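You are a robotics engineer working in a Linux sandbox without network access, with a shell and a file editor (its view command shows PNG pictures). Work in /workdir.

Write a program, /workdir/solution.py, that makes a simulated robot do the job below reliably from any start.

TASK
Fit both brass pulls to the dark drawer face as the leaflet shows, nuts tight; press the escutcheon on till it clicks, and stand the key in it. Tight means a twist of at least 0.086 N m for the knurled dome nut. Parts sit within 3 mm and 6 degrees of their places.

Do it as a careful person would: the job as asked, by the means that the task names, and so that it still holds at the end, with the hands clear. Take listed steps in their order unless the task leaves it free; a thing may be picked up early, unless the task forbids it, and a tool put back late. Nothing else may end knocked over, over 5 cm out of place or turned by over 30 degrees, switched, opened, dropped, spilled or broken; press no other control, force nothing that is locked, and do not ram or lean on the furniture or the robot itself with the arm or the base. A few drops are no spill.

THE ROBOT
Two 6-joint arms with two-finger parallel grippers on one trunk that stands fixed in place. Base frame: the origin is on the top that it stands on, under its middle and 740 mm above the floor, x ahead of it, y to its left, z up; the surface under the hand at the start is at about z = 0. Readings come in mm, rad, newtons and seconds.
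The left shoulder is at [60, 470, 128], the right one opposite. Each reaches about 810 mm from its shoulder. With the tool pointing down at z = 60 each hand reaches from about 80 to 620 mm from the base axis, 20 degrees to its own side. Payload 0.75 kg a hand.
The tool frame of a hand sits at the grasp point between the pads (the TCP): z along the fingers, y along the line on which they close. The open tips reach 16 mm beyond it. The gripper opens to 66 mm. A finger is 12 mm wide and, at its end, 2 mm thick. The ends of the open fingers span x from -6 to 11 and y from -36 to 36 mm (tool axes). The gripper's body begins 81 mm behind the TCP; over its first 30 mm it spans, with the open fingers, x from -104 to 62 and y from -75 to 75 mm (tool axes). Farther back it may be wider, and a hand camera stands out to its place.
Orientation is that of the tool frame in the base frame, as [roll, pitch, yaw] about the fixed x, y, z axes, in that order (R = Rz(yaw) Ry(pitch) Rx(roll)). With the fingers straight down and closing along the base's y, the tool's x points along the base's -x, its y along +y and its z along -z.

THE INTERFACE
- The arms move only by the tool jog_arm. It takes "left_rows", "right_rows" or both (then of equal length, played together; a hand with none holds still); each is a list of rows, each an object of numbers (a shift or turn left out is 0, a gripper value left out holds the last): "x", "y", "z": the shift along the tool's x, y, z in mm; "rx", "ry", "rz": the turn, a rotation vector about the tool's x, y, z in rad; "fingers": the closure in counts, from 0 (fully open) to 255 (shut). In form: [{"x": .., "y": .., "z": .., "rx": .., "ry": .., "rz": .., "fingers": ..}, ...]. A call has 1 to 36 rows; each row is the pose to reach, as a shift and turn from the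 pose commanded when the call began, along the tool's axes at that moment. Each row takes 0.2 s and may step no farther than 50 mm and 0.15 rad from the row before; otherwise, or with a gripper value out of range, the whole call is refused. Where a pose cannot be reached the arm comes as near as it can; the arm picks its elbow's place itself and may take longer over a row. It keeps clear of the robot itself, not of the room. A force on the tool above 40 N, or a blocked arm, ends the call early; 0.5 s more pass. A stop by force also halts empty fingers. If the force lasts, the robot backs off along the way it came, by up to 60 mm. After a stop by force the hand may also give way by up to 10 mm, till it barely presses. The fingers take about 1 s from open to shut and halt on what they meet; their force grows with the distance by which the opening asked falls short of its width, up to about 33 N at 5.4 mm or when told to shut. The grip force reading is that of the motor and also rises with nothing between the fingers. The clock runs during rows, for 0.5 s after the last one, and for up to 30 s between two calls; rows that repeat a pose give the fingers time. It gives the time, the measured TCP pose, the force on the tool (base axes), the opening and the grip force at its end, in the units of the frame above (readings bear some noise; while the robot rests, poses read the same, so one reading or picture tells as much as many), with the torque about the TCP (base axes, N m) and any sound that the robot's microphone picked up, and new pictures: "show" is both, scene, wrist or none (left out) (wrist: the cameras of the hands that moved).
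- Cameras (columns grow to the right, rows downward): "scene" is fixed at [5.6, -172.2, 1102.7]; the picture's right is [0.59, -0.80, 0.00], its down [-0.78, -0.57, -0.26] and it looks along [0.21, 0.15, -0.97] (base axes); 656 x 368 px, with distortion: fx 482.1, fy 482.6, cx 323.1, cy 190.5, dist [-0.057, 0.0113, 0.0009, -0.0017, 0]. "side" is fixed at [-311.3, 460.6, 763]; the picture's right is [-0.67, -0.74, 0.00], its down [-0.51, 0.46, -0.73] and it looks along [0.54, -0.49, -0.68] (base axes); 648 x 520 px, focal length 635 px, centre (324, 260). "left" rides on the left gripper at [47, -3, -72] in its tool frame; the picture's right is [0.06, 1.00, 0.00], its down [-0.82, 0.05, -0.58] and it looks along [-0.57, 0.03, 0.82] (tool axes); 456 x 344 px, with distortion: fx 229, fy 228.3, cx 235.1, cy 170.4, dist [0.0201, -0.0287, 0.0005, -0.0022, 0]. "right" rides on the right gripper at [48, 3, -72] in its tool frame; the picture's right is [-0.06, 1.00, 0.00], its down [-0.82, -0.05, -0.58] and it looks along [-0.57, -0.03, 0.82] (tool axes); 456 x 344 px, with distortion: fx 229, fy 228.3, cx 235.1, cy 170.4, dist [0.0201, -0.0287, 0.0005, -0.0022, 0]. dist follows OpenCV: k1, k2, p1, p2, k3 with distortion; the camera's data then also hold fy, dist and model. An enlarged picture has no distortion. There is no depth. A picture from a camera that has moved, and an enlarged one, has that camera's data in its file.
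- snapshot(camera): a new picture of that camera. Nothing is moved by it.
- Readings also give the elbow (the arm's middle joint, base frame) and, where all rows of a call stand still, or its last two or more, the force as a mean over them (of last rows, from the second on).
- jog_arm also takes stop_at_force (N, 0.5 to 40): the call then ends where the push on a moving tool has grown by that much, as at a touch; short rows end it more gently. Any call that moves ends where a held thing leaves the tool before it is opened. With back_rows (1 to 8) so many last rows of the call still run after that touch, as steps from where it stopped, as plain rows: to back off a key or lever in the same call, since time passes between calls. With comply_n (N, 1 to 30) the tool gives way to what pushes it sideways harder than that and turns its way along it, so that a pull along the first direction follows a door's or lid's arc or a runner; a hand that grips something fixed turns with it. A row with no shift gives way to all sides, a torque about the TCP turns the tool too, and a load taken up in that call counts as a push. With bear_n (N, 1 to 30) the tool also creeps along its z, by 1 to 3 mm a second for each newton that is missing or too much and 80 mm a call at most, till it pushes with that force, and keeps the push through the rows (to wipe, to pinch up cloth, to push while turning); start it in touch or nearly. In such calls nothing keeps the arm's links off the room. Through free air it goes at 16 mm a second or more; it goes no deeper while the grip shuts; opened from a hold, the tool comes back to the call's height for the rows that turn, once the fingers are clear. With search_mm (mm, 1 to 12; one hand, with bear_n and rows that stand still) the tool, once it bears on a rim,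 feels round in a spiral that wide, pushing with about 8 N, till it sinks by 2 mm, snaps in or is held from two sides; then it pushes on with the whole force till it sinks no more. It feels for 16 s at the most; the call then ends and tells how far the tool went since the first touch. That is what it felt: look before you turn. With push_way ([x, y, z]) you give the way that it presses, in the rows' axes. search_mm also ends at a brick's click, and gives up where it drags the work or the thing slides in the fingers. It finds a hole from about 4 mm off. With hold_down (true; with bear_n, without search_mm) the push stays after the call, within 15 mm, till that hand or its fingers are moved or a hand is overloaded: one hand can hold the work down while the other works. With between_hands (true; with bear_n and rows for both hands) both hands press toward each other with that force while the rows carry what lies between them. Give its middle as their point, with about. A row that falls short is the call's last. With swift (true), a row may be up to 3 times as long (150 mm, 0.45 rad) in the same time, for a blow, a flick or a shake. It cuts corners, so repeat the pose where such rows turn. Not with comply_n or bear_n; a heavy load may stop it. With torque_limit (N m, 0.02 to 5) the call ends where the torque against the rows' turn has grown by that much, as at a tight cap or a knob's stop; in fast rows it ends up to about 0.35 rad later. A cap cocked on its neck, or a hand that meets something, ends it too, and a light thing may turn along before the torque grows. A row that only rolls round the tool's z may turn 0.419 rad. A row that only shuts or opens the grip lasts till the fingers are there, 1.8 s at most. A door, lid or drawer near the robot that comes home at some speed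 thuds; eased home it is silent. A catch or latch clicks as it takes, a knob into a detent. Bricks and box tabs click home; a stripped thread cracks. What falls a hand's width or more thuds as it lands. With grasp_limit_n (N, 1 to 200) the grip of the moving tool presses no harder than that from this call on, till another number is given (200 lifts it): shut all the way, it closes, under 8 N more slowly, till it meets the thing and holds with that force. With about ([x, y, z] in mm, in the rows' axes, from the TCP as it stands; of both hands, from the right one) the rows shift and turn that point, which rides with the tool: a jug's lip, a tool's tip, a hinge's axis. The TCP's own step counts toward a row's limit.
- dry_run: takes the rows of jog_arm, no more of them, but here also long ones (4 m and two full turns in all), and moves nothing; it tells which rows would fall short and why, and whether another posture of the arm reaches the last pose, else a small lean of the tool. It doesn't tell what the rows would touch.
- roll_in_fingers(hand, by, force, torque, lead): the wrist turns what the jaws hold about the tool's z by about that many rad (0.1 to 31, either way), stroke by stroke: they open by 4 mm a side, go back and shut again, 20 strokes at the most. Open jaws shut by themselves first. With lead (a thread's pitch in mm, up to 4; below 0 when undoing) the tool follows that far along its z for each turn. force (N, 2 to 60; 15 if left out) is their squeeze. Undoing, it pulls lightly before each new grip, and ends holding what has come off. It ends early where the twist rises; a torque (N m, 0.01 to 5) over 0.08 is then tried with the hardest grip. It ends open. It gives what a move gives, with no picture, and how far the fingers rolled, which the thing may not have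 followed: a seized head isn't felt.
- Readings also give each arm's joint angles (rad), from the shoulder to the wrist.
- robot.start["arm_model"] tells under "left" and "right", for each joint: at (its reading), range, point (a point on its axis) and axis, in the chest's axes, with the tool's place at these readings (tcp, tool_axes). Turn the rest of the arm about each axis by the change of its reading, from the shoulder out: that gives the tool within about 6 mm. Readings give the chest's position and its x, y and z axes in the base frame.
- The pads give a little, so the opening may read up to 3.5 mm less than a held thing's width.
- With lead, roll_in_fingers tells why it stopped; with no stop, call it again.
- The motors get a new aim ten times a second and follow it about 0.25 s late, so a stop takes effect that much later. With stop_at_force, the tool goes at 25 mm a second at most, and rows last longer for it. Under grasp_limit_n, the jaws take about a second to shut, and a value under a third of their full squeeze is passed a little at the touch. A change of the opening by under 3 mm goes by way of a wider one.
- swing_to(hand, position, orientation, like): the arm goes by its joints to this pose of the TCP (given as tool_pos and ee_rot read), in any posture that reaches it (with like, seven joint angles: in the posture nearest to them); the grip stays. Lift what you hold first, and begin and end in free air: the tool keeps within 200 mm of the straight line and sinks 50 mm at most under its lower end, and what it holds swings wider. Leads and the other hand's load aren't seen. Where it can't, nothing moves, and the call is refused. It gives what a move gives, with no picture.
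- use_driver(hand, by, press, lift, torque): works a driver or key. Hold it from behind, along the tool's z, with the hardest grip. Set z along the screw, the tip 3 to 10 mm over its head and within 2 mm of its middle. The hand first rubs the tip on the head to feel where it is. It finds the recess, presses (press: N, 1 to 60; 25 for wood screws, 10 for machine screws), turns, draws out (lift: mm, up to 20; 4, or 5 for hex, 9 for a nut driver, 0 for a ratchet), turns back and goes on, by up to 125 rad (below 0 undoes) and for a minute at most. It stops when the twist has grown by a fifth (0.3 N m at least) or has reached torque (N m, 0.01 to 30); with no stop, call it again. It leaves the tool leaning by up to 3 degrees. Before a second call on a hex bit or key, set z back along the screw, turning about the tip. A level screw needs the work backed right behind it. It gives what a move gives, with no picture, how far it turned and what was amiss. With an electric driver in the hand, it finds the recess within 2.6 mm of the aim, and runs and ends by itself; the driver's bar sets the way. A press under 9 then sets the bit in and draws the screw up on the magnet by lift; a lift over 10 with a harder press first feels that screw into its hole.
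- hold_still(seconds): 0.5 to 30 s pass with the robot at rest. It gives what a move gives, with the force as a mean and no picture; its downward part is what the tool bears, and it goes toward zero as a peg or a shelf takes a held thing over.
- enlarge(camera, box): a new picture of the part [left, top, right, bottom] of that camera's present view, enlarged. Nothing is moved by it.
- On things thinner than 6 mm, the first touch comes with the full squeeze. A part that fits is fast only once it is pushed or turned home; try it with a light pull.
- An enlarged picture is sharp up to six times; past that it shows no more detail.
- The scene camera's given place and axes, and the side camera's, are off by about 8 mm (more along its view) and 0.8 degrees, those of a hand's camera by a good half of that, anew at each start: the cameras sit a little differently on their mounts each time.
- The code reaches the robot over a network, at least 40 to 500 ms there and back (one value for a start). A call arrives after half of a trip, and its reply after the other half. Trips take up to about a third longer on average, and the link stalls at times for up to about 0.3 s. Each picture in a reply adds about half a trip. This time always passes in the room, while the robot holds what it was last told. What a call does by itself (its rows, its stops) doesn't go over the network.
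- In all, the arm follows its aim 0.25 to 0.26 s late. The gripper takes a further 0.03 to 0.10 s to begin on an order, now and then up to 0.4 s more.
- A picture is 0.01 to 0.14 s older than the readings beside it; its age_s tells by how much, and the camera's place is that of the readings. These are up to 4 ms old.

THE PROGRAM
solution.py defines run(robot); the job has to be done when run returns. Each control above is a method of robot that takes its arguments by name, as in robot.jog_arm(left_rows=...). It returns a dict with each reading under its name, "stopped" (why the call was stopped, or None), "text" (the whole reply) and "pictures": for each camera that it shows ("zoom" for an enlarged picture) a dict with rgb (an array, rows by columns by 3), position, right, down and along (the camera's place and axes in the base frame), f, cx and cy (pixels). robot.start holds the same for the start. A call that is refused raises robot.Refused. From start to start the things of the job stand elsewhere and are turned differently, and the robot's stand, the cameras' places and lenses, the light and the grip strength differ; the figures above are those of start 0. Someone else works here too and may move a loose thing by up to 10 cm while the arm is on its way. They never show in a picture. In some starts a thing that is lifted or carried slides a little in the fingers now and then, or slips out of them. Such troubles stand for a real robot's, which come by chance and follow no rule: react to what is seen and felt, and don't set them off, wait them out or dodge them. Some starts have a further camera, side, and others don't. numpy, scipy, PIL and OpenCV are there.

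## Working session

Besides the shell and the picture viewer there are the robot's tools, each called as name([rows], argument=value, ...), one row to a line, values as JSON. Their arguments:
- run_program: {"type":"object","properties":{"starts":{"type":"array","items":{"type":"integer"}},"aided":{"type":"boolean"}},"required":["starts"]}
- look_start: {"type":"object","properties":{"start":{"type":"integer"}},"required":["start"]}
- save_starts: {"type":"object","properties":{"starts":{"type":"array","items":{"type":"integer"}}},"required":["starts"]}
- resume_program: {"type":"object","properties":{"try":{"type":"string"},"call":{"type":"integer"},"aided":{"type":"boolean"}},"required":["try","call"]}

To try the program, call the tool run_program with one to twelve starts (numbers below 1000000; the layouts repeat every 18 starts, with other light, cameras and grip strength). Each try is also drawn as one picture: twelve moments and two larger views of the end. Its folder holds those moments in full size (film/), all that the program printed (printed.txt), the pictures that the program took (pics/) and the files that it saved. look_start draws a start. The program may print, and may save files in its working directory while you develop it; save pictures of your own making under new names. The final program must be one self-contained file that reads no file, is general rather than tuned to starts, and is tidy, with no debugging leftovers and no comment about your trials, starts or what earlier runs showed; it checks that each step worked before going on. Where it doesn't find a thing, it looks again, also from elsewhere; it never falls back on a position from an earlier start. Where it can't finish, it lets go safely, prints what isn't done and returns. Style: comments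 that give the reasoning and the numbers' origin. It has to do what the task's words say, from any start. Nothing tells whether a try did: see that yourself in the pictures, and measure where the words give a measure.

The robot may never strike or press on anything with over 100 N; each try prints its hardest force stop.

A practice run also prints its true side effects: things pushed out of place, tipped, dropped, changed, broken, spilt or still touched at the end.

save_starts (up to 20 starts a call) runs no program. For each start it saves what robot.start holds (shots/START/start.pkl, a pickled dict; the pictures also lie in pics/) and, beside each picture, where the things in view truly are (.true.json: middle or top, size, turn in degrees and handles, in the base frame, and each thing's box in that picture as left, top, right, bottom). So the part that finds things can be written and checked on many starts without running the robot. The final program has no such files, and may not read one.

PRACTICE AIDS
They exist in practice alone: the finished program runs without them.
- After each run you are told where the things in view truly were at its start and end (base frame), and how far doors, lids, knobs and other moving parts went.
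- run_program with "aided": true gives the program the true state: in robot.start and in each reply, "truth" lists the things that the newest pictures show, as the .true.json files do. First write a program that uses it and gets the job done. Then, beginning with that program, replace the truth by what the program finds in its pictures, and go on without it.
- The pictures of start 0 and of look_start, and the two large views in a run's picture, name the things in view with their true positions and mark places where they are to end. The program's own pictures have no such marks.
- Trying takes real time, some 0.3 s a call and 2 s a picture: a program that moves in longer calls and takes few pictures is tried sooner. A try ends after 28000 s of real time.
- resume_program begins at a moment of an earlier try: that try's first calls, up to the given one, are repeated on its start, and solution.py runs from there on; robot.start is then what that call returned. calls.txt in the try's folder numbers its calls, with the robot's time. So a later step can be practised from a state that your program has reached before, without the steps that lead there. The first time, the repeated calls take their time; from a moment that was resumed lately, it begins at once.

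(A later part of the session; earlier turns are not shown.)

```bash
cd /workdir && cat src/10_math.py src/50_arm.py
```

```text
import copy
from functools import cached_property
from itertools import product

import cv2
import numpy as np
from scipy.spatial.transform import Rotation

X_AXIS, Y_AXIS, UP = np.eye(3)
DOWN = np.diag([-1.0, 1.0, -1.0])       # fingers down, camera on the robot's side
AROUND = np.arange(-6, 6) * np.pi / 6   # headings to choose from
DICE = np.random.default_rng(0)         # breaks ties, so that a second attempt differs


class Trouble(Exception):
    """A step did not work out; the text says how."""


class Missing(Trouble):
    """A part is nowhere in view, so trying again is of no use."""


# ---------------------------------------------------------------- geometry

def unit(v):
    v = np.asarray(v, float)
    return v / np.maximum(np.linalg.norm(v, axis=-1, keepdims=True), 1e-12)


def length(v):
    return float(np.linalg.norm(v))


def turn(vector):
    """The rotation matrix of a rotation vector."""
    return cv2.Rodrigues(np.array(vector, float))[0]


def turn_of(matrix):
    """The rotation vector of a rotation matrix."""
    return Rotation.from_matrix(matrix).as_rotvec()


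def wrap(angle):
    return (angle + np.pi) % (2 * np.pi) - np.pi


def angle_between(a, b):
    return float(np.arctan2(length(np.cross(a, b)), np.dot(a, b)))


def angle_about(axis, a, b):
    """The turn about axis that takes a's direction to b's."""
    return float(np.arctan2(np.dot(axis, np.cross(a, b)),
                            np.dot(a, b) - np.dot(a, axis) * np.dot(b, axis)))


def aligning(a, b):
    """The smallest rotation that takes direction a to direction b."""
    return turn(unit(np.cross(a, b)) * angle_between(a, b))


def orthonormal(matrix):
    u, _, v = np.linalg.svd(matrix)
    return u @ v


class Pose:
    """A rigid placement: axes R (as columns) and origin p."""

    def __init__(self, R=None, p=(0, 0, 0)):
        self.R = np.eye(3) if R is None else np.array(R, float)
        self.p = np.array(p, float)

    def __matmul__(self, other):
        return Pose(self.R @ other.R, self.R @ other.p + self.p)

    def __call__(self, points):
        return np.asarray(points, float) @ self.R.T + self.p

    def inverse(self):
        return Pose(self.R.T, -self.R.T @ self.p)

    def moved(self, shift=(0, 0, 0), rotation=(0, 0, 0)):
        """Shifted, and turned about its own origin, along the outer axes."""
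        return Pose(turn(rotation) @ self.R, self.p + shift)

    def raised(self, height):
        return self.moved(UP * height)

    @property
    def yaw(self):
        return float(np.arctan2(self.R[1, 0], self.R[0, 0]))

    @property
    def tilt(self):
        return angle_between(self.R[:, 2], UP)


def level(x, y, z, yaw=0.0):
    return Pose(turn(UP * yaw), (x, y, z))


def robust_fit(misfit, start, spread, scales, centre=None):
    """Gauss-Newton fit that gives stray measurements little say (Cauchy weights).

    misfit(x) gives one number per measurement; spread is how far each unknown is
    expected to lie from centre; scales lists, round by round, the misfit that
    still counts as good. Returns the unknowns and the last misfits."""
    x = np.array(start, float)
    spread = np.asarray(spread, float)
    centre = x.copy() if centre is None else centre
    for scale in scales:
        r = misfit(x)
        steps = np.minimum(spread * 0.01, 0.05)
        slope = np.array([(misfit(x + step * e) - r) / step
                          for step, e in zip(steps, np.eye(len(x)))]).T
        # Neighbouring outline points share their errors; ten count as one.
        weight = 0.1 / (scale ** 2 + r ** 2)
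        normal = slope.T @ (slope * weight[:, None]) + np.diag(spread ** -2)
        x -= np.linalg.solve(normal, slope.T @ (weight * r) + (x - centre) / spread ** 2)
    return x, misfit(x)


# ---------------------------------------------------------------- the arm

# Link lengths from the robot's arm model; the upper arm is cranked by CRANK rad.
UPPER_ARM, FOREARM, HAND, CRANK = 305.9, 300.0, 199.8, 0.1959
# The model's joint ranges less 0.05 rad for offsets and lag, with the elbow up and short
# of straight, and the wrist bent downward. Joints are counted alike on both arms.
LOWEST = np.array([-3.0, -1.76, 0.5, -3.0, 0.15, -3.0])
HIGHEST = np.array([3.0, 1.17, 3.05, 3.0, 2.15, 3.0])
TIPS = 16.0             # the fingertips' z in the tool frame
WIDEST = 66.0


def forward(q):
    """The tool's pose as seen from the shoulder."""
    plane = turn(UP * q[0])
    upper, fore = q[1] + CRANK, q[1] + q[2]
    wrist = plane @ (UPPER_ARM * np.sin(upper) + FOREARM * np.sin(fore), 0,
                     UPPER_ARM * np.cos(upper) + FOREARM * np.cos(fore))
    axes = plane @ turn(Y_AXIS * fore) @ turn(UP * q[3]) @ turn(Y_AXIS * q[4]) @ turn(UP * q[5])
    return Pose(axes, wrist + HAND * axes[:, 2])


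def backward(pose):
    """The joints for such a pose; if it is too far, the arm points at it, all but straight."""
    wrist = pose.p - HAND * pose.R[:, 2]
    bend = np.arccos(np.clip((wrist @ wrist - UPPER_ARM ** 2 - FOREARM ** 2)
                             / (2 * UPPER_ARM * FOREARM), -1, np.cos(0.13)))
    upper = (np.arctan2(length(wrist[:2]), wrist[2])
             - np.arctan2(FOREARM * np.sin(bend), UPPER_ARM + FOREARM * np.cos(bend)))
    waist = np.arctan2(wrist[1], wrist[0])
    rest = (turn(UP * waist) @ turn(Y_AXIS * (upper + bend))).T @ pose.R
    return np.array([waist, upper - CRANK, bend + CRANK, np.arctan2(rest[1, 2], rest[0, 2]),
                     np.arccos(np.clip(rest[2, 2], -1, 1)), np.arctan2(rest[2, 1], -rest[2, 0])])


def lag(q, way):
    """By how much the soft joints rest beyond their command, when last moved that way.

    Weight makes shoulder and elbow sag, and friction holds every joint back; the
    figures are in rad, fitted to where the arm comes to rest in many postures."""
    shoulder = 0.016 * np.sin(q[1] + CRANK) + 0.010 * np.sin(q[1] + q[2])
    return (np.array([0, shoulder, 0.011 * np.sin(q[1] + q[2]), 0, 0, 0])
            - way * np.array([0.0045, 0.0025 + 0.56 * abs(shoulder), 0.009, 0.002, 0.002, 0.006]))


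def given_camera(picture):
    return Pose(orthonormal(np.c_[picture["right"], picture["down"], picture["along"]]), picture["position"])


def finger_rim(gap, side, height=30.0):
    """A finger's outline as the hand's camera sees it, in the tool frame.

    It runs down the inner far edge, along the 10 mm tip and up the outer near
    edge; the slopes were fitted to enlarged pictures of the fingers."""
    y = gap / 2
    return np.array([(-1.8 - 0.355 * height, y + 0.096 * height, TIPS - height),
                     (-1.8, y, TIPS), (8.2, y, TIPS), (8.2, y + 1.5, TIPS),
                     (8.2 + 0.187 * height, y + 1.5 + 0.47 * height, TIPS - height)]) * (1, side, 1)


class Arm:
    """One arm: where it truly is, and how to get it to a pose in spite of its soft joints."""

    def __init__(self, robot, name):
        self.robot, self.name = robot, name
        start = robot.start
        self.shoulder = np.add(start["chest position"], start["arm_model"][name]["point"][1])
        self.side = np.sign(self.shoulder[1])
        self.offsets = np.zeros(6)          # true joint angles less those read
        self.base = Pose(p=self.shoulder)   # where the shoulder truly is
        self.learned = np.zeros((2, 6))     # further lag, moving backward and forward
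        self.bias = np.zeros(3)             # of the position reading, against the pictures' data
        self.balance = np.ones(3)           # gains that undo the camera's colour cast
        self.heard = ""                     # the sounds since they were last cleared
        self.load = np.zeros((0, 3))        # points of what it holds, in the tool frame
        self.read(start)
        self.aim = self.q - lag(self.q, 0)  # the joints' command
        # Where the readings put the camera on the hand (the place is their mean over
        # many turns of the wrist), and where it truly sits.
        picture = start["pictures"][name]
        self.given_mount = Pose(self.tool.R.T @ given_camera(picture).R, (47.5, -2.85 * self.side, -71.7))
        self.mount = self.given_mount
        self.whole = View(picture, None)    # for its lens

    # -- where it is

    def read(self, reply):
        """The pose reads finer than the joints do, so the joints are taken from it."""
        self.reply = reply
        axes = Rotation.from_euler("xyz", reply[self.name + "_ee_rot"]).as_matrix()
        self.q = backward(Pose(axes, reply[self.name + "_tool_pos"] + self.bias - self.shoulder))
        self.gap = reply[self.name + "_finger_gap"]
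        self.twist = reply[self.name + "_torque"][2]
        self.heard += " ".join(line for line in reply["text"].splitlines() if line.startswith("heard"))

    def tool_at(self, q):
        return self.base @ forward(q + self.offsets)

    @property
    def tool(self):
        return self.tool_at(self.q)

    def solve(self, pose):
        q = backward(self.base.inverse() @ pose) - self.offsets
        q[5] = wrap(q[5])
        return q

    def over(self, pose, point):
        """How much higher a point (tool axes) is than the pose would have it."""
        return float(self.tool(point)[2] - pose(point)[2])

    def reaches(self, pose):
        q = self.solve(pose)
        return bool(np.all((q > LOWEST) & (q < HIGHEST)))

    # -- what it sees

    def look(self, point=None, size=0.0):
        """A picture from the hand; given a point, enlarged to about size mm round it."""
        if point is None:
            picture = self.robot.snapshot(camera=self.name)["pictures"][self.name]
        else:
            local = self.tool.inverse()(point)
            half = self.whole.lens[0, 0] * size / length(local - self.mount.p) / 2
            half = np.clip(half / self.whole.size[1], 1 / 12, 1 / 2) * self.whole.size
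            centre = np.clip(self.whole.pixels(local, self.mount), half, self.whole.size - half)
            box = np.r_[centre - half, centre + half].tolist()
            picture = self.robot.enlarge(camera=self.name, box=box)["pictures"]["zoom"]
        # The picture's own data are later and steadier than the last reading.
        tool = given_camera(picture) @ self.given_mount.inverse()
        self.bias += 0.25 * np.clip(tool.p - self.reply[self.name + "_tool_pos"] - self.bias, -1, 1)
        self.q = backward(tool.moved(-self.shoulder))
        view = View(picture, self.tool @ self.mount, self.q, self.balance)
        self.hide_fingers(view, self.gap)
        return view

    def hide_fingers(self, view, gap):
        """Marks the pixels behind the fingers and their carriages."""
        mask = np.zeros(view.hidden.shape, np.uint8)
        for side in (-1, 1):
            rim = np.r_[finger_rim(gap, side, 75)[:-1], finger_rim(gap, side, 46)[-1:]]
            rim = np.r_[rim, rim[[-1, 0]] + (0, 90 * side, 0)]
            rim = np.concatenate([np.linspace(a, b, 8) for a, b in zip(rim, np.roll(rim, -1, 0))])
            cv2.fillPoly(mask, [np.int32(np.rint(view.pixels(rim, self.mount)))], 1)
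        view.hidden = grown(mask, 1 + view.zoom)

    # -- how it moves

    def jog(self, rows, aim, **options):
        """Plays rows that end at the joint command aim. Tells whether a torque limit ended them."""
        self.read(self.robot.jog_arm(**{self.name + "_rows": rows}, **options))
        stopped = self.reply["stopped"]
        self.aim = self.q if stopped else aim       # a stop makes the measured pose the command
        if stopped and not ("torque_limit" in options and "torque" in stopped):
            raise Trouble(f"the {self.name} arm stopped: {stopped}")
        return bool(stopped)

    def send(self, aims, **fingers):
        """Plays joint commands as rows, which count from the pose commanded before."""
        while len(aims):
            back, rows = forward(self.aim).inverse(), []
            for aim in aims[:36]:
                step = back @ forward(aim)
                rows.append(dict(zip(("x", "y", "z", "rx", "ry", "rz"),
                                     np.r_[step.p, turn_of(step.R)].tolist()), **fingers))
                if length(turn_of(step.R)) > 2.9:       # beyond half a turn the vector flips
                    break
            self.jog(rows, aims[len(rows) - 1])
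            aims = aims[len(rows):]

    def roll(self, angle, step=0.4, **options):
        """Turns the last joint alone; positive is clockwise with the fingers down."""
        rows = [{"rz": float(a)} for a in np.linspace(0, angle, int(np.ceil(abs(angle) / step)) + 1)[1:]]
        return self.jog(rows + rows[-1:], self.aim + angle * np.eye(6)[5], **options)

    def aim_for(self, q, way):
        """The command that brings the joints to q, each moving its way (-1, 0 or 1)."""
        return q - lag(q, way) - ((1 - way) * self.learned[0] + (1 + way) * self.learned[1]) / 2

    def follow(self, path, rest=2, learn=False):
        """Moves through joint angles; a joint that need not move is left unloaded.

        The arm needs about a second to come to rest, so rest rows repeat the end.
        With learn, what it then still lacks is added to later commands."""
        aims, before = [self.aim], self.q
        for q in path:
            way = np.sign(q - before) * (np.abs(q - before) > 0.0004)
            aim = self.aim_for(q, way)
            step = forward(aims[-1]).inverse() @ forward(aim)
            # A row may go 50 mm and 0.15 rad.
            parts = int(max(length(step.p) / 46, length(turn_of(step.R)) / 0.14,
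                            np.abs(aim - aims[-1]).max() / 0.2)) + 1
            aims.extend(np.linspace(aims[-1], aim, parts + 1)[1:])
            before = q
        self.send(aims[1:] + aims[-1:] * rest)
        if learn:
            self.learned += 0.6 * np.clip(self.q - before, -0.008, 0.008) * (way == [[-1], [1]])
            self.learned = np.clip(self.learned, -0.015, 0.015)

    def line(self, start, pose, step=36.0):
        """Joint angles from joints start to the pose, eased at both ends.

        The tool keeps evenly to its height and to its distance from the shoulder, so
        it neither dips on the way nor cuts in close to the arm's own foot."""
        end = np.clip(self.solve(pose), LOWEST, HIGHEST)
        ends = [self.tool_at(q).p - self.shoulder for q in (start, end)]
        first, last = (np.array([length(p[:2]), np.arctan2(p[1], p[0]), p[2]]) for p in ends)
        turns = np.abs(end - start)
        count = max(length(ends[1] - ends[0]) / step,
                    (turns[0] + turns[3:].max()) / 0.13 if turns[3:].max() > 0.3 else 0)
        speeds = np.minimum(np.arange(1, int(count) + 2 + (count > 1)), 2.0)
        speeds = np.minimum(speeds, speeds[::-1])
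        path = []
        for part in np.cumsum(speeds) / speeds.sum():
            # Turning as the joints would keeps the wrist's roll within its range.
            even = start + (end - start) * part
            radius, heading, height = first + (last - first) * part
            place = self.shoulder + (radius * np.cos(heading), radius * np.sin(heading), height)
            q = self.solve(Pose(self.tool_at(even).R, place))
            path.append(np.clip(even + wrap(q - even), LOWEST, HIGHEST))
        return path

    def path_through(self, poses, step=36.0):
        path = [self.q]
        for pose in poses:
            path += self.line(path[-1], pose, step)
        return path[1:]

    def move(self, *poses, step=36.0, rest=2):
        self.follow(self.path_through(poses, step), rest)

    def anchor(self):
        """Makes the command known exactly, by giving one afresh. Only in free air."""
        self.aim = self.aim_for(self.q, np.zeros(6))
        pose = forward(self.aim).moved(self.shoulder)
        self.read(self.robot.swing_to(
            hand=self.name, like=list(self.reply[self.name + "_joint angles"]), position=pose.p.tolist(),
            orientation=Rotation.from_matrix(pose.R).as_euler("xyz").tolist()))

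    def levers(self, q, point):
        """How a point that rides with the tool moves with each of the three big joints."""
        here = self.tool_at(q)(point)
        return np.array([(self.tool_at(q + 1e-4 * e)(point) - here) / 1e-4 for e in np.eye(6)[:3]]).T

    def pinned(self, pose, point, slack=0.012):
        """Joints that put a point (tool axes) where the pose has it.

        The wrist joints stick and then jump by 0.008 rad, or 1.6 mm at the fingers.
        Those that are nearly right stay as they are and the big joints make up for them."""
        q = self.solve(pose)
        q[3:] = np.where(np.abs(q - self.q)[3:] < slack, self.q[3:], q[3:])
        for _ in range(2):
            q[:3] += np.linalg.solve(self.levers(q, point), pose(point) - self.tool_at(q)(point))
        return q

    def settle(self, pose, point, above, within=0.4, tries=9):
        """Holds a point above where the pose has it, so that the shoulder alone, in
        lowering it, takes it there. Gives the mm by which it would still miss."""
        for attempt in range(tries + 1):
            goal = self.pinned(pose, point)
            levers = self.levers(goal, point)
            down = levers[:, 1] / -levers[2, 1]
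            error = self.tool(point) - pose(point)
            miss = error + down * error[2]
            turned = np.abs(goal - self.q)[3:].max() > 0
            if attempt == tries or (length(miss) < within and abs(error[2] - above) < 1.5 and not turned):
                return length(miss)
            goal[1] += above / levers[2, 1]
            # Waist and elbow move in steps too: one that is good enough is left alone.
            sideways = levers[:2] + np.outer(down[:2], levers[2])
            good = np.abs(goal - self.q)[:3] * np.linalg.norm(sideways, axis=0) < 0.7 * within
            good[1] = abs(error[2] - above) < 1 and good[2]
            goal[:3] = np.where(good & ~turned, self.q[:3], goal[:3])
            self.follow([goal], rest=3, learn=True)

    def sink(self, depth, point):
        """Lowers a point by the shoulder alone. What it meets holds it back at little force."""
        goal = self.q.copy()
        goal[1] -= depth / self.levers(goal, point)[2, 1]
        self.follow(np.linspace(self.q, goal, 2 + int(abs(depth) / 3))[1:])

    def relax(self):
        """Takes off the push that the soft joints keep up against what the tool touches."""
        self.follow([self.q], rest=0)

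    def grip(self, gap):
        """Opens or shuts the fingers to about that gap; the counts are from trials in air."""
        counts = np.interp(gap, (0, 9.9, 21.9, 34.8, 50.7, WIDEST), (255, 215, 170, 120, 60, 0))
        self.send([self.aim] * 2, fingers=int(counts))
```

```bash
cd /workdir && cat src/90_fitting.py
```

```text
# ---------------------------------------------------------------- fitting

KEY_DEPTH = 18.0         # of the keyhole
# Each kind's seats in the drawer face's axes, in the leaflet's order. The bail's wire
# lies on the plate, the collar's neck stands on the plate, and the nut on the collar.
SEATS = {PLATE: [(-105, 4, 0), (105, 4, 0)], BAIL: [(-105, 4, 4), (105, 4, 4)],
         COLLAR: STUDS + 2 * UP, NUT: STUDS + 14.5 * UP,
         ESCUTCHEON: [KEYHOLE], KEY: [KEYHOLE - KEY_DEPTH * UP]}
# Where to aim next when a part stands on its stud, along the tool's x and y. The holes
# leave about a millimetre, and one picture tells the tool's x less well than its y.
NUDGES = [(0, 0), (0, 0), (1, 0), (-1, 0), (0, 1), (0, -1),
          (0, 0), (1, 1), (-1, -1), (1, -1), (-1, 1), (2, 0), (-2, 0)]
# The wrist's own friction reads up to 0.155 N m, so this leaves at least 0.115 on the nut.
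TIGHT_READING = 0.27


class Fitter(Bench):
    """Carries the parts to the drawer face and fits them."""

    def __init__(self, robot):
        super().__init__(robot)
        self.carried = None     # (arm, kind, the part's pose in the tool frame)

    # -- carrying

    def carry(self, arm, kind, held):
        self.carried = arm, kind, held
        arm.load = held(thinned(kind.shape.cloud, 40))

    def let_go(self, arm, gap):
        self.carried, arm.load = None, np.zeros((0, 3))
        arm.relax()
        arm.grip(gap)

    def rise(self, arm):
        self.room.go(arm, self.room.perch(arm, arm.tool.raised(30)))

    def pick(self, arm, thing, tool):
        """Takes a part with the planned grip; gives its pose in the tool frame."""
        kind, hold = thing.kind, HOLDS[thing.kind]
        planned, pose, thing.pose = tool.inverse() @ thing.pose, thing.pose, None
        self.use(arm).grip(hold.opening)
        self.room.go(arm, self.room.perch(arm, tool.raised(35)))
        # A last look, in the very posture of the grip and with the hand that takes it.
        view = self.look(arm, thing.place, thing.size + 40)
        pose = refined(kind, pose, [view], [4, 4, 0.7, 0.01, 0.01, 0.05], [5, 3, 1.5, 0.8])
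        if agreement(kind, pose, [view]) < 0.6:
            raise Trouble(f"the {kind.name} is not where it was seen")
        tool = pose @ planned.inverse()
        arm.move(tool.raised(12), step=15, rest=0)
        arm.settle(tool, hold.point, 4, within=0.6)
        # Most grips reach down to the ground, which the fingertips are to touch.
        grounded = kind is not KEY and tool(finger_points(0, [0]))[:, 2].min() < kind.lowest(pose) + 1.5
        arm.sink(arm.over(tool, hold.point) + 1.5 * grounded, hold.point)
        held = arm.tool.inverse() @ pose
        held.p[1] = planned.p[1]        # the pads centre it
        arm.grip(0)
        if not hold.holds(arm.gap):
            gap = arm.gap
            self.let_go(arm, hold.opening)
            raise Trouble(f"the fingers shut to {gap} mm, which is not a {kind.name}")
        self.things.remove(thing)
        self.refurnish()
        self.carry(arm, kind, held)
        arm.move(arm.tool.raised(20), step=8, rest=0)
        return held

    def check_grip(self, arm, kind):
        if not HOLDS[kind].holds(arm.gap):
            raise Trouble(f"the {kind.name} has slipped in the fingers")

    def put(self, arm, kind, held, tool):
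        """Sets the carried part down on the bench; gives it as a loose thing."""
        hold = HOLDS[kind]
        self.room.go(arm, tool.raised(14), rest=0)
        self.check_grip(arm, kind)
        arm.move(tool.raised(5), step=5)
        arm.sink(arm.over(tool, hold.point) + 5, hold.point)
        pose = arm.tool @ held
        self.let_go(arm, hold.opening)
        thing = Thing.known(kind, fallen(kind, tool @ held).moved((pose.p - (tool @ held).p) * (1, 1, 0)))
        if not is_square(held):
            thing.pose = None           # it may have rolled or fallen otherwise
        self.things.append(thing)
        self.refurnish()
        self.rise(arm)
        return thing

    def showing(self, arm, kind, held, seat):
        """A pose near the seat at which the held part stands out from what lies below it."""
        there = seating(arm, kind, held, seat)
        if kind is KEY:     # over the strip of bare wood in front of the escutcheon
            return there.moved(self.face.R @ (0, -40, KEY_DEPTH + 25) + 25 * there.R[:, 0] * (1, 1, 0))
        brass = np.concatenate([thinned(self.fixed_brass(), 1500)] + [thing.points[::4] for thing in self.things])
        options = []
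        for shift in np.r_[[(0, 0)], ring(0, 0, 40, 8), ring(0, 0, 80, 8)]:
            pose = self.room.perch(arm, there.moved((*shift, 35)))
            camera = pose @ arm.mount
            miss = miss_of(kind.shape, pose @ held, camera, unit((brass - camera.p) @ camera.R))
            options.append((np.sum(np.abs(miss) < 7) / 5 + length(shift) / 40 + 30 * (not arm.reaches(pose)), pose))
        return min(options, key=lambda option: option[0])[1]

    def measure_held(self, arm, kind, held, seat):
        """How the part now sits in the fingers, as its pose in the tool frame."""
        self.room.go(arm, self.showing(arm, kind, held, seat))
        self.check_grip(arm, kind)
        view = self.look(arm, (arm.tool @ held)(kind.middle), 1.3 * kind.size + 10, kind.metal)
        score, pose = in_hand(kind, arm.tool @ held, view, arm.tool.R, HOLDS[kind].tips)
        if score < 0.6:
            raise Trouble(f"the {kind.name} has shifted in the fingers")
        self.carry(arm, kind, arm.tool.inverse() @ pose)
        return self.carried[2]

    # -- putting on

    def thread(self, arm, kind, held, seat):
        """Starts a part on its studs or pins, or in its hole; gives (held, tool seated)."""
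        hold = HOLDS[kind]
        for nudge in NUDGES:
            afresh = nudge == (0, 0) or kind is KEY
            if afresh:
                held = self.measure_held(arm, kind, held, seat)
            tool = seating(arm, kind, held, seat)
            tool = tool.moved(tool.R @ (*nudge, 0) * (1, 1, 0))
            entry = tool.raised(hold.entry)
            if afresh:
                self.room.go(arm, entry.raised(10), rest=0)
            arm.settle(entry, held.p, 2.5)
            self.check_grip(arm, kind)
            if self.goes_on(arm, kind, held, entry):
                return held, tool
            arm.sink(arm.over(entry, held.p) - 4.5, held.p)
        raise Trouble(f"the {kind.name} does not go on")

    def goes_on(self, arm, kind, held, entry):
        """Lowers the part past its entry, and tells whether it went.

        The command goes 7 mm below the first touch. If the part stands on something,
        that makes a push of only some newtons, and the tool reads 1 to 3 mm lower."""
        arm.sink(9.5, held.p)
        if kind is NUT:
            return self.catches_thread(arm, held)
        if kind is BAIL:        # it has only 4 mm to go, so the picture has to tell
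            return True
        if arm.over(entry, held.p) > -3.5:
            return False
        if kind is ESCUTCHEON:
            return True
        arm.sink(5, held.p)
        return arm.over(entry, held.p) < -7.5

    def mount(self, arm, kind, held, seat):
        """Puts the carried part on its seat and checks that it stays there."""
        hold = HOLDS[kind]
        arm.heard = ""
        held, tool = self.thread(arm, kind, held, seat)
        if kind is NUT:
            return self.screw(arm, tool(held.p) + (STUD_HEIGHT - 14.5) * UP)
        if hold.entry > 10:
            arm.move(tool.raised(3), step=5, rest=0)
        arm.sink(arm.over(tool, held.p) + 6, held.p)
        if arm.over(tool, held.p) > 4.5:
            raise Trouble(f"the {kind.name} sticks above its seat")
        self.let_go(arm, hold.release)
        thing = Thing.known(kind, seat)
        thing.pose = None
        self.things.append(thing)       # a loose thing again, unless it passes the check
        if kind is COLLAR:
            # Brass on brass shows no outline, so the fingers feel that it is there.
            arm.grip(0)
            gap = arm.gap
            arm.grip(hold.release)
            if not hold.holds(gap):
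                raise Trouble("the collar is not down on its stud")
        if kind is ESCUTCHEON:
            self.press(arm, seat, tool.R)
        self.rise(arm)
        if kind is not COLLAR:
            self.check_seat(arm, kind, seat)
        self.things.remove(thing)

    def check_seat(self, arm, kind, seat):
        arm.grip(WIDEST)
        view = self.look(arm, seat(kind.middle), kind.size + 30, kind.metal)
        pose = refined(kind, seat, [view], [3, 3, 0.1, 0.005, 0.005, 0.1], [4, 2, 1])
        # The key has play in the keyhole, so its bow may stand well aside.
        allowed = 6 if kind is KEY else 2.5
        if (agreement(kind, pose, [view]) < 0.55 or length(pose.p - seat.p) > allowed
                or abs(wrap(pose.yaw - seat.yaw)) > allowed / 30):
            raise Trouble(f"the {kind.name} does not lie on its seat")

    def press(self, arm, seat, axes):
        """Presses the escutcheon with both fingertips, between its pins, till it clicks."""
        point = HOLDS[ESCUTCHEON].point
        tool = placed(axes, point, seat((0, 0, 1.6)))
        arm.move(tool.raised(15), step=8, rest=0)
        arm.grip(14)
        arm.settle(tool, point, 6, within=1.0)
        # The arm gives about 1 mm to the newton, so these are some 8 to 22 N.
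        for depth in (14, 16, 22):
            if "snap" not in arm.heard:
                arm.sink(depth, point)
        arm.relax()
        if "snap" not in arm.heard:
            raise Trouble("the escutcheon has not clicked")

    # -- the nuts

    def catches_thread(self, arm, held):
        """Gives the nut on its stud one stroke, and tries it with a light pull."""
        arm.roll(NUT_SWING - arm.q[5])
        height = arm.tool(held.p)[2]
        arm.sink(-6, held.p)
        if arm.tool(held.p)[2] - height < 2.5:
            return True
        arm.sink(-8, held.p)
        arm.roll(-NUT_SWING - arm.q[5])
        return False

    def screw(self, arm, top):
        """Runs a nut down the stud whose top is given, and tightens it.

        It sinks 4.5 mm in five turns. The fingertips stay 3.5 mm under the stud's top,
        where they have the knurl all the way and clear the collar."""
        hold = HOLDS[NUT]
        heading = angle_about(UP, X_AXIS, top - arm.shoulder)
        tool = placed(hand_axes(heading + NUT_SWING, 0), hold.point, top - 3.5 * UP)
        for _ in range(12):
            self.let_go(arm, hold.release)
            arm.sink(-3, hold.point)
            arm.roll(-NUT_SWING - arm.q[5])
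            arm.settle(tool, hold.point, 0.5, within=0.7)
            arm.grip(0)
            if not hold.holds(arm.gap):
                self.let_go(arm, hold.release)
                self.stale = True
                raise Trouble("the nut is no longer on its stud")
            if arm.roll(NUT_SWING - arm.q[5], 0.3, torque_limit=0.1) and self.tightens(arm):
                self.let_go(arm, hold.release)
                self.rise(arm)
                arm.anchor()
                return
        self.let_go(arm, hold.release)
        raise Missing("a nut does not come tight")

    def tightens(self, arm):
        """Turns on in small steps till the twist reads tight; it grows by 0.33 N m a radian."""
        for _ in range(9):
            if arm.twist > TIGHT_READING:
                return True
            if arm.aim[5] > HIGHEST[5]:
                break
            arm.roll(0.15)
        return False

    # -- the whole job

    def recover(self):
        """After trouble: sets down what is carried, frees the hands, and looks for what is lost."""
        if self.carried:
            arm, kind, held = self.carried
            if HOLDS[kind].holds(arm.gap):
                self.rise(arm)
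                _, _, tool = resting_plan(self.room, self.arms, kind, [(0, arm, held)], self.seats[kind])
                self.put(arm, kind, held, tool).pose = None
            else:
                self.let_go(arm, HOLDS[kind].opening)
                self.stale = True
        for arm in self.arms:
            if self.room.margins(arm, arm.q)[0] < 15:
                self.rise(arm)
            arm.anchor()
        if self.stale:
            self.survey()
            self.stale = False

    def advance(self, kind):
        """Takes one such part a step on: to its seat, or else to a better place on the bench."""
        thing = self.find(kind)
        ways = ways_to_take(self.room, self.arms, thing, square_grips)
        plan = direct_plan(self.room, thing, ways, self.seats[kind])
        if plan:
            _, arm, tool, seat = plan
            self.mount(arm, kind, self.pick(arm, thing, tool), seat)
            self.seats[kind].remove(seat)
            self.fitted.append((kind, seat))
            self.refurnish()
        else:
            ways = ways or ways_to_take(self.room, self.arms, thing, tipped_grips)
            choices = [(cost, arm, tool.inverse() @ thing.pose) for cost, arm, tool in ways]
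            arm, index, place = resting_plan(self.room, self.arms, kind, choices, self.seats[kind])
            self.put(arm, kind, self.pick(arm, thing, ways[index][2]), place).next = True

    def fit_all(self, kind):
        troubled = False
        for _ in range(12 + 6 * len(self.seats[kind])):
            try:
                if troubled:
                    self.recover()
                troubled = False
                self.advance(kind)
            except Missing:
                raise
            except Trouble as trouble:
                print(f"Trying again, as {trouble}.")
                troubled = True
            if not self.seats[kind]:
                return
        raise Trouble(f"a {kind.name} could not be fitted")

    def work(self):
        self.learn()
        self.stale = False
        self.seats = {kind: [self.face.moved(self.face.R @ at) for at in places] for kind, places in SEATS.items()}
        for kind in SEATS:
            self.fit_all(kind)


def run(robot):
    fitter = Fitter(robot)
    fitter.work()
    for arm in fitter.arms:
        fitter.park(arm)
```

```bash
cd /workdir && cat src/55_room.py src/70_plans.py
```

```text
# ---------------------------------------------------------------- the room

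def hand_points():
    """The gripper's body as the interface gives it, and its camera, in the tool frame."""
    xs, ys = np.linspace(-104, 62, 7), np.linspace(-75, 75, 7)
    return np.array([(x, y, -81) for x in xs for y in ys]
                    + [(x, y, -135) for x in xs[::2] for y in ys[::2]]
                    + [(64, y, -60) for y in (-21, 21)])


def finger_points(gap, heights=(0, 6, 12, 20, 30, 45, 65)):
    """Points on both fingers at some heights above their tips (see finger_rim)."""
    return np.array([(x, side * y, TIPS - h) for h in heights for side in (-1, 1)
                     for x in np.linspace(-1.8 - 0.355 * h, 8.2 + 0.187 * h, 3)
                     for y in (gap / 2, gap / 2 + 2 + 0.47 * h)])


HAND_POINTS = hand_points()
TALL = 2000.0


class Room:
    """What stands on the bench, as heights on a grid, and the ways round it.

    There are three maps. close is true to size, for the fingers at work. near has
    everything 8 mm broader, and the arm must keep out of it. wide has everything
    22 mm broader, and the arm keeps out of it where it can."""

    CELL, LOW = 2.5, np.array([-300.0, -900.0])

    def __init__(self, arms):
        self.x, self.y = np.mgrid[self.LOW[0]:850:self.CELL, self.LOW[1]:900:self.CELL]
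        self.cells = np.stack([self.x, self.y, 0 * self.x], -1)
        # The camera mast at the origin, and the arms' feet.
        self.robot = np.maximum(self.disc((0, 0), 32, TALL), self.disc((0, 0), 50, 80))
        for arm in arms:
            for radius, height in ((102, 30), (70, 85), (48, 170)):
                self.robot = np.maximum(self.robot, self.disc(arm.shoulder, radius, height))
        self.close, self.near, self.wide = (self.spread(self.robot, by) for by in (0, 8, 22))

    def disc(self, centre, radius, height):
        return height * (np.hypot(self.x - centre[0], self.y - centre[1]) < radius)

    def spread(self, heights, by):
        size = 2 * round(by / self.CELL) + 1
        return cv2.dilate(np.float32(heights), cv2.getStructuringElement(cv2.MORPH_ELLIPSE, (size, size)))

    def at(self, grid, points):
        index = np.rint((np.asarray(points)[..., :2] - self.LOW) / self.CELL).astype(int)
        index = np.clip(index, 0, np.array(grid.shape) - 1)
        return grid[index[..., 0], index[..., 1]]

    def chart(self, views, face):
        """Maps the bench from the survey's pictures."""
        counts = np.zeros((4,) + self.x.shape)
        for view in views:
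            paper = view.grey & (view.light > 0.7 * np.percentile(view.light, 80))
            layers = np.stack([np.ones_like(paper), view.bench, paper, view.warm > 0.17], -1)
            values, plain = view.sample(layers, view.pixels(self.cells))
            counts += np.moveaxis(values, -1, 0) * plain
        seen, bench, paper, wood = counts
        x, y = np.moveaxis(face.inverse()(self.cells)[..., :2], -1, 0)
        # The bench stands in a corner: walls run along its right end and its back.
        walls = (x > 690 - 10) | (y > 430 - 10)
        self.bare = closed(bench > 0, 11) & ~walls & (self.robot == 0) & (self.x > -30) & (x > -670)
        board = (np.abs(x) < FACE_HALF[0] + 1) & (np.abs(y) < FACE_HALF[1] + 1)
        clamps = (np.abs(np.abs(x) - 130) < 22) & (np.abs(y) < 79)
        self.board = board
        self.bare &= ~board & ~clamps
        self.leaflet = self.slope((bench == 0) & (paper > 0.4 * seen) & (y > 60) & ~walls)
        self.fixed = np.max([self.robot, TALL * walls, FACE_HEIGHT * (board | clamps), self.leaflet]
                            + [self.disc(face(stud), 10, FACE_HEIGHT + 29) for stud in STUDS], axis=0)
        # Where a loose part may lie: on the bench or a tray, within reach.
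        self.open = (self.fixed == 0) & (self.x > -30) & (self.x < 600) & (x > -670)
        # Trays with their rests, and the things lying at the back, stay under 28 mm.
        self.low = 28.0 * ((bench == 0) & (seen > 0) & ~self.bare & (self.x > 100))

    def slope(self, paper):
        """The leaflet's heights: from its front edge it leans back at 54 degrees, up to 265 mm."""
        found = patches(opened(closed(paper, 9), 7), 2000)
        if not found:
            raise Trouble("the leaflet is not in view, so the way round it is unknown")
        mask = np.zeros(paper.shape, np.uint8)
        cv2.fillConvexPoly(mask, cv2.convexHull(np.int32(max(found, key=len))), 1)
        mask = grown(mask, 2)
        behind = np.cumsum(np.maximum.accumulate(mask, axis=0), axis=0) * self.CELL
        return np.minimum(behind * 1.38, 275) * (behind < 260)

    def furnish(self, loose):
        """Makes the maps; loose lists the (place, radius, height) of movable things."""
        self.close, heights, free = self.fixed, np.maximum(self.fixed, self.low), self.bare
        for place, radius, height in loose:
            disc = self.disc(place, radius, height)
            heights, free = np.maximum(heights, disc), free & (disc == 0)
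            if height > 70:
                self.close = np.maximum(self.close, disc)
        self.near = self.spread(heights, 8)
        self.wide = self.spread(np.maximum(heights, self.spread(self.leaflet, 15)), 22)
        self.space = cv2.distanceTransform(free.astype(np.uint8), cv2.DIST_L2, 5) * self.CELL

    # -- how much room there is

    def margins(self, arm, q, fingers=True):
        """The arm's least height over the near and the wide map, in mm.

        It counts the hand's body, the forearm (100 mm thick) and, unless they are at
        work, the fingers with what they hold."""
        tool = arm.tool_at(q)
        plane = turn(UP * q[0])
        knuckle = arm.shoulder + plane @ (300 * np.sin(q[1]), 0, 300 * np.cos(q[1]))
        axis = np.linspace(knuckle, tool.p - HAND * tool.R[:, 2], 9)
        rim = np.c_[ring(0, 0, 30, 4), np.full(4, -50)] @ plane.T
        points = np.r_[tool(HAND_POINTS), (axis[:, None] + rim).reshape(-1, 3)]
        if fingers:
            points = np.r_[points, tool(np.r_[finger_points(arm.gap, (0, 30, 65)), arm.load])]
        return [float(np.min(points[:, 2] - self.at(grid, points))) for grid in (self.near, self.wide)]

    def admits(self, arm, pose):
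        """Whether the arm can stand at the pose with its fingers in free air."""
        return arm.reaches(pose) and self.margins(arm, arm.solve(pose))[1] > 8

    def squeeze(self, arm, tool, rise):
        """A cost for working at the pose and coming down to it from rise mm above;
        infinite if the arm does not reach or does not fit."""
        if not (arm.reaches(tool) and arm.reaches(tool.raised(rise))):
            return np.inf
        near, wide = self.margins(arm, arm.solve(tool), fingers=False)
        # The wrist is 540 mm out when the elbow has 55 degrees left to straighten.
        stretch = max(length(tool.p - HAND * tool.R[:, 2] - arm.shoulder) - 540, 0) / 40
        return np.inf if near < 5 else 3 * (wide < 5) + stretch + 0.1 * abs(arm.solve(tool)[5])

    def finger_squeeze(self, tool, gaps):
        """A cost for the fingers' nearness to fixed things, on the way down and as they shut."""
        points = tool(np.concatenate([finger_points(gap) for gap in gaps]))
        heights = self.at(self.close, points[:, None] + np.c_[ring(0, 0, 3, 6), np.zeros(6)])
        inside = (heights > 0) & (points[:, 2:] < heights - 4)
        return np.inf if inside.all(1).any() else 0.3 * inside.sum()

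    def in_sight(self, eye, points, grid):
        steps = np.linspace(points, np.broadcast_to(eye, np.shape(points)), 60)[1:]
        return np.all(steps[..., 2] > self.at(grid, steps), axis=0)

    # -- getting about

    def perch(self, arm, pose):
        """The pose raised as little as will put it in free air."""
        heights = np.arange(0, 100, 12)
        margins = np.array([self.margins(arm, np.clip(arm.solve(pose.raised(height)), LOWEST, HIGHEST))
                            for height in heights])
        return pose.raised(heights[np.argmax(np.minimum(margins[:, 0], 18) + 100 * (margins[:, 1] > 18))])

    def go(self, arm, pose, rest=2):
        """Takes the arm to a pose: straight up into free air, across, and straight down."""
        start, end = self.perch(arm, arm.tool), self.perch(arm, pose)
        first, last = (np.clip(arm.solve(p), LOWEST, HIGHEST) for p in (start, end))
        least = min(8, self.margins(arm, first)[0], self.margins(arm, last)[0]) - 3
        routes = [[]] + [[aloft(arm, start, height, radii, heading), aloft(arm, end, height, radii, heading)]
                         for height in (0, 125, 175, 235) for radii in ((0, 900), (320, 500), (320, 380))
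                         for heading in (2.0, 1.1)]
        best = np.inf, None
        for route in routes:
            path = [first]
            for point in route + [end]:
                path += arm.line(path[-1], point)
            near, wide = np.array([self.margins(arm, q) for q in path]).T
            cost = np.sum(wide < 12) + len(path) / 20
            if near.min() >= max(least, -20) and cost < best[0]:
                best = cost, route
                if wide.min() >= 12:
                    break
        if best[1] is None:
            raise Trouble(f"there is no clear way for the {arm.name} arm")
        poses, before = [], arm.tool
        for point in [start] + best[1] + [end, pose]:
            if length(point.p - before.p) + 100 * length(turn_of(point.R @ before.R.T)) > 0.5:
                poses.append(point)
            before = point
        arm.move(*(poses or [pose]), rest=rest)


def aloft(arm, pose, height, radii, heading):
    """The pose at no less than that height, within the given distances of the shoulder,
    and swung no farther toward the other arm than the heading; 1.1 rad clears the mast."""
    out = (pose.p - arm.shoulder) * (1, 1, 0)
    swing = turn(UP * arm.side * max(-arm.side * angle_about(UP, X_AXIS, out) - heading, 0))
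    place = arm.shoulder + swing @ unit(out) * np.clip(length(out), *radii)
    return Pose(swing @ pose.R, (*place[:2], max(pose.p[2], height)))


def hand_axes(yaw, tilt):
    """Fingers down, tipped toward the camera's side by tilt, then turned about the upright."""
    return turn(UP * yaw) @ turn(Y_AXIS * tilt) @ DOWN


def fanned(arm, heading, radius, height, tilt):
    """A pose in the arm's own plane; degrees, with the heading counted toward the other arm."""
    yaw = -arm.side * np.radians(heading)
    place = arm.shoulder[:2] + radius * np.array([np.cos(yaw), np.sin(yaw)])
    return Pose(hand_axes(yaw, np.radians(tilt)), (*place, height))


def sighting_pose(arm, point, yaw, tilt, distance):
    """The tool's pose that shows a point just beyond the fingertips, 15 degrees off their line."""
    axes = hand_axes(yaw, tilt)
    return Pose(axes, point - axes @ (arm.mount.p + distance * np.array([-0.257, 0, 0.966])))


def viewpoints(room, arm, point, size, tilt_wanted=0.1):
    """Two poses 70 mm apart from which the arm sees a thing well, or None."""
    rim = point + np.c_[ring(0, 0, 0.4 * size, 8), np.zeros(8)]
    options = []
    for tilt, yaw, distance in product((0, 0.25, -0.25, 0.5, -0.5, 0.75), AROUND, (170, 215)):
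        middle = sighting_pose(arm, point, yaw, tilt, distance)
        if arm.reaches(middle):
            poses = [middle @ Pose(p=Y_AXIS * side) for side in (-35, 35)]
            hidden = 1 - np.mean([room.in_sight(pose(arm.mount.p), rim, room.fixed) for pose in poses])
            options.append((2 * abs(tilt - tilt_wanted) + 0.1 * abs(arm.solve(middle)[5])
                            + 4 * hidden + distance / 100 + 0.2 * DICE.random(), poses))
    for _, poses in sorted(options, key=lambda option: option[0]):
        if all(room.admits(arm, pose) for pose in poses):
            return sorted(poses, key=lambda pose: length(pose.p - arm.tool.p))
    return None


# ---------------------------------------------------------------- choosing grips

class Hold:
    """How a kind of part is held, and how it goes to its seat. All in mm.

    tips: where the middle of the fingertips goes, in the part's axes. The pads close
    along the part's y, and on flat parts reach a little below the underside.
    across: that point's x in the tool frame; the pads' middle is at 3.2, but a nut
    has to sit on the wrist's axis.
    opening, release: the gaps for taking it and for letting go.
    shut: the range of gaps that read with it held, which is its width less the pads' give.
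    entry: how far above its seat it first meets the studs, lugs, pins or keyhole."""

    def __init__(self, tips, across, opening, release, shut, entry):
        self.tips, self.point = np.array(tips, float), np.array([across, 0, TIPS])
        self.opening, self.release, self.shut, self.entry = opening, release, shut, entry

    def holds(self, gap):
        return self.shut[0] < gap < self.shut[1]


HOLDS = {PLATE: Hold((0, 2, -1.5), 3.2, 64, 60, (45, 53), 21),
         BAIL: Hold((0, -38, -3.3), 3.2, 24, 18, (3.5, 9.5), 4),
         COLLAR: Hold((0, 0, 5), 2.2, 34, 28, (14.5, 18.5), 19),
         NUT: Hold((0, 0, 0.7), 0.0, 34, 24, (11, 15), 6.5),
         ESCUTCHEON: Hold((0, 1.4, -0.7), 3.2, 56, 52, (34, 45), 5.5),
         KEY: Hold((0, 0, BOW_MIDDLE), 3.2, 44, 40, (21, 28), 19.6)}

# The hand tips this far about its closing line before its body comes near the bench.
TILTS = (-0.62, -0.55, -0.45, -0.25, 0.0, 0.25, 0.5, 0.62, 0.7, 0.77)
# Where the round parts' widest band is, and how far from upright they still fall upright:
# they would tip over at 27 and 51 degrees, going by their base and centre of mass.
WAIST = {COLLAR: 8.9, NUT: 5.0}
RIGHTS_ITSELF = {COLLAR: 0.26, NUT: 0.45}
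NUT_SWING = 2.7         # the wrist rolls this far to either side of its middle


def placed(axes, point, place):
    """The pose with these axes that has its point at the place."""
    return Pose(axes, place - axes @ point)


def square_grips(kind, pose):
    """The (cost, tool pose) of every hold in which a part that lies so can be fitted."""
    hold = HOLDS[kind]
    if kind is KEY:
        # Across the bow, with the tips 6 mm past its middle, so that the camera has the
        # key's whole outline. Tipping the hand adds to the reach.
        return [(4 * abs(tilt), placed(pose.R @ hand_axes(yaw, tilt), hold.point - 6 * UP, pose(hold.tips)))
                for yaw in (0, np.pi) for tilt in (0, -0.2, -0.35, -0.45, -0.55, -0.65)]
    if not kind.round:
        return [(0, placed(pose.R @ hand_axes(yaw, 0), hold.point, pose(hold.tips))) for yaw in (0, np.pi)]
    return [(0, placed(hand_axes(yaw, 0), hold.point, pose(hold.tips))) for yaw in AROUND if pose.tilt < 0.2]


def tipped_grips(kind, pose):
    """The same for holds that only serve to move a part on the bench.

    The hand tips about its closing line: to lean away from the mast or the leaflet,
    or, across the axis of a round part that is not upright, to turn that over."""
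    if kind is KEY:
        return []
    if not kind.round:
        return [(3 * abs(tilt), placed(pose.R @ hand_axes(yaw, tilt), pivot, pose(HOLDS[kind].tips)))
                for yaw in (0, np.pi) for tilt in (-0.45, -0.25, 0.25, 0.5)
                for pivot in [np.array([3.2 + 3 * np.sign(tilt), 0, TIPS])]]
    heading = angle_about(UP, X_AXIS, pose.R[:, 2])
    found = []
    for yaw, tilt in product((heading, heading + np.pi) if 0.2 < pose.tilt < 2.9 else AROUND, TILTS):
        tool = placed(hand_axes(yaw, tilt), (3.2, 0, TIPS - 4), pose(UP * WAIST[kind]))
        sunk = kind.lowest(pose) + 1 - tool(finger_points(0, [0]))[:, 2].min()
        found.append((3 * abs(tilt), tool.raised(max(sunk, 0))))
    return found


def is_square(held):
    """Whether a part's top faces the palm, going by its pose in the tool frame."""
    return angle_between(held.R[:, 2], -UP) < 0.2


def clutter(thing, tool):
    """How unlike the ground round the part it looks where the fingertips would land."""
    landing = tool(finger_points(HOLDS[thing.kind].opening, [0]))
    around = thing.place + np.c_[ring(0, 0, thing.radius), np.zeros(24)]
    costs = [0.0]
    for view in thing.views:
        colours = np.stack([view.warm, view.yellow], -1)
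        (usual, _), (found, plain) = (view.sample(colours, view.pixels(p)) for p in (around, landing))
        costs += list(np.abs(found - np.median(usual, axis=0)).sum(1)[plain])
    return 6 * float(np.mean(costs))


def ways_to_take(room, arms, thing, grips):
    """The (cost, arm, tool pose) of those grips that an arm can get."""
    hold, ways = HOLDS[thing.kind], []
    for cost, tool in grips(thing.kind, thing.pose):
        if thing.kind is not KEY:       # which would be in its own way
            cost += room.finger_squeeze(tool, (hold.opening, hold.shut[0])) + clutter(thing, tool)
        ways += [(cost + room.squeeze(arm, tool, 20), arm, tool) for arm in arms if cost < np.inf]
    return [way for way in ways if way[0] < np.inf]


def seating(arm, kind, held, seat):
    """The tool's pose that has the part, held so in the tool frame, on its seat."""
    if not kind.round:
        return seat @ held.inverse()
    heading = angle_about(UP, X_AXIS, seat.p - arm.shoulder)
    return placed(hand_axes(heading + NUT_SWING * (kind is NUT), 0), held.p, seat.p)


def direct_plan(room, thing, ways, seats):
    """The best (cost, arm, tool pose, seat) that takes a part straight to a seat, or None."""
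    kind, plans = thing.kind, []
    for (cost, arm, tool), seat in product(ways, seats):
        there = seating(arm, kind, tool.inverse() @ thing.pose, seat)
        cost += room.squeeze(arm, there, HOLDS[kind].entry + 10) + length(seat.p - thing.place) / 50
        plans.append((cost, arm, tool, seat))
    return min((plan for plan in plans if plan[0] < np.inf), key=lambda plan: plan[0], default=None)


def fallen(kind, pose):
    """How a part comes to lie when let go on the bench, or None if that is uncertain."""
    tilt = 0.0 if pose.tilt < RIGHTS_ITSELF.get(kind, 0.2) else np.pi / 2
    if tilt and not (kind.round and abs(pose.tilt - tilt) < 0.26):
        return None
    axis = pose.R[:, 2]
    wanted = unit(axis * (1, 1, 0)) * np.sin(tilt) + UP * np.cos(tilt)
    lying = placed(aligning(axis, wanted) @ pose.R, kind.middle, pose(kind.middle))
    return lying.raised(-kind.lowest(lying))


def moves_left(room, arms, thing, seats):
    """About how many more times a part has to be set down before it can be fitted."""
    if thing.pose.tilt < 0.2:
        ways = ways_to_take(room, arms, thing, square_grips)
        plan = direct_plan(room, thing, ways, seats)
        # Nearer the line between the arms, the other one is likelier to take over.
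        return plan[0] / 20 if plan else 1 + abs(thing.place[1]) / 1000 + 0.5 * (not ways)
    righting = [cost for cost, _, tool in ways_to_take(room, arms, thing, tipped_grips)
                for tilt in (TILTS[0], TILTS[-1])
                if angle_between(hand_axes(0, tilt) @ tool.R.T @ thing.pose.R[:, 2], UP) < RIGHTS_ITSELF[thing.kind]]
    return 2 + min(righting, default=20) / 20


def resting_plan(room, arms, kind, choices, seats):
    """The best (arm, choice's index, tool pose) for setting a part down on the bare bench.

    choices lists (cost, arm, the part's pose in the tool frame). This serves to pass a
    part to the other arm and to right one that lies on its side or its head. Places and
    turns are drawn at random, more of the places from where both arms reach."""
    spots = room.cells[(room.space > 20) & (room.x > 40) & (room.x < 560) & (np.abs(room.y) < 480)]
    odds = np.where((np.abs(spots[:, 1]) < 100) & (spots[:, 0] < 400), 8.0, 1.0)
    groups = {}         # by how the part comes to lie
    for (index, (cost, arm, held)), tilt in product(enumerate(choices), TILTS):
        pose = Pose(hand_axes(0, tilt)) @ held
        lying = fallen(kind, pose)
        if lying and not (tilt and is_square(held)):
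            cost += 6 * abs(lying.tilt - pose.tilt) + abs(tilt)
            groups.setdefault(round(lying.tilt), []).append((cost, index, tilt))
    cloud = thinned(kind.shape.cloud, 80)
    fingers = finger_points(HOLDS[kind].opening, (0, 12))
    for steps, group in sorted(groups.items()) if len(spots) else []:
        drawn, plans = [], []
        for spot in DICE.choice(spots, 4000, p=odds / odds.sum()):
            cost, index, tilt = group[DICE.integers(len(group))]
            _, arm, held = choices[index]
            tool = placed(hand_axes(DICE.uniform(-np.pi, np.pi), tilt), held(kind.middle), spot)
            points = tool(np.r_[held(cloud), fingers])
            tool, free = tool.raised(-points[:, 2].min()), room.at(room.space, points).min()
            if free > 8 and arm.reaches(tool):
                drawn.append((cost + 25 / min(free, 35), index, tool))
        for cost, index, tool in sorted(drawn, key=lambda item: item[0] + abs(item[2].p[1]) / 100):
            _, arm, held = choices[index]
            cost += room.squeeze(arm, tool, 20)
            if cost < np.inf:
                left = moves_left(room, arms, Thing.known(kind, fallen(kind, tool @ held)), seats)
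                plans.append((left + cost / 20, arm, index, tool))
                if len(plans) >= 250 or sum(plan[0] < steps + 0.9 for plan in plans) >= 20:
                    break
        if plans:
            return min(plans, key=lambda plan: plan[0])[1:]
    raise Trouble(f"there is no way to take the {kind.name} and set it down")
```

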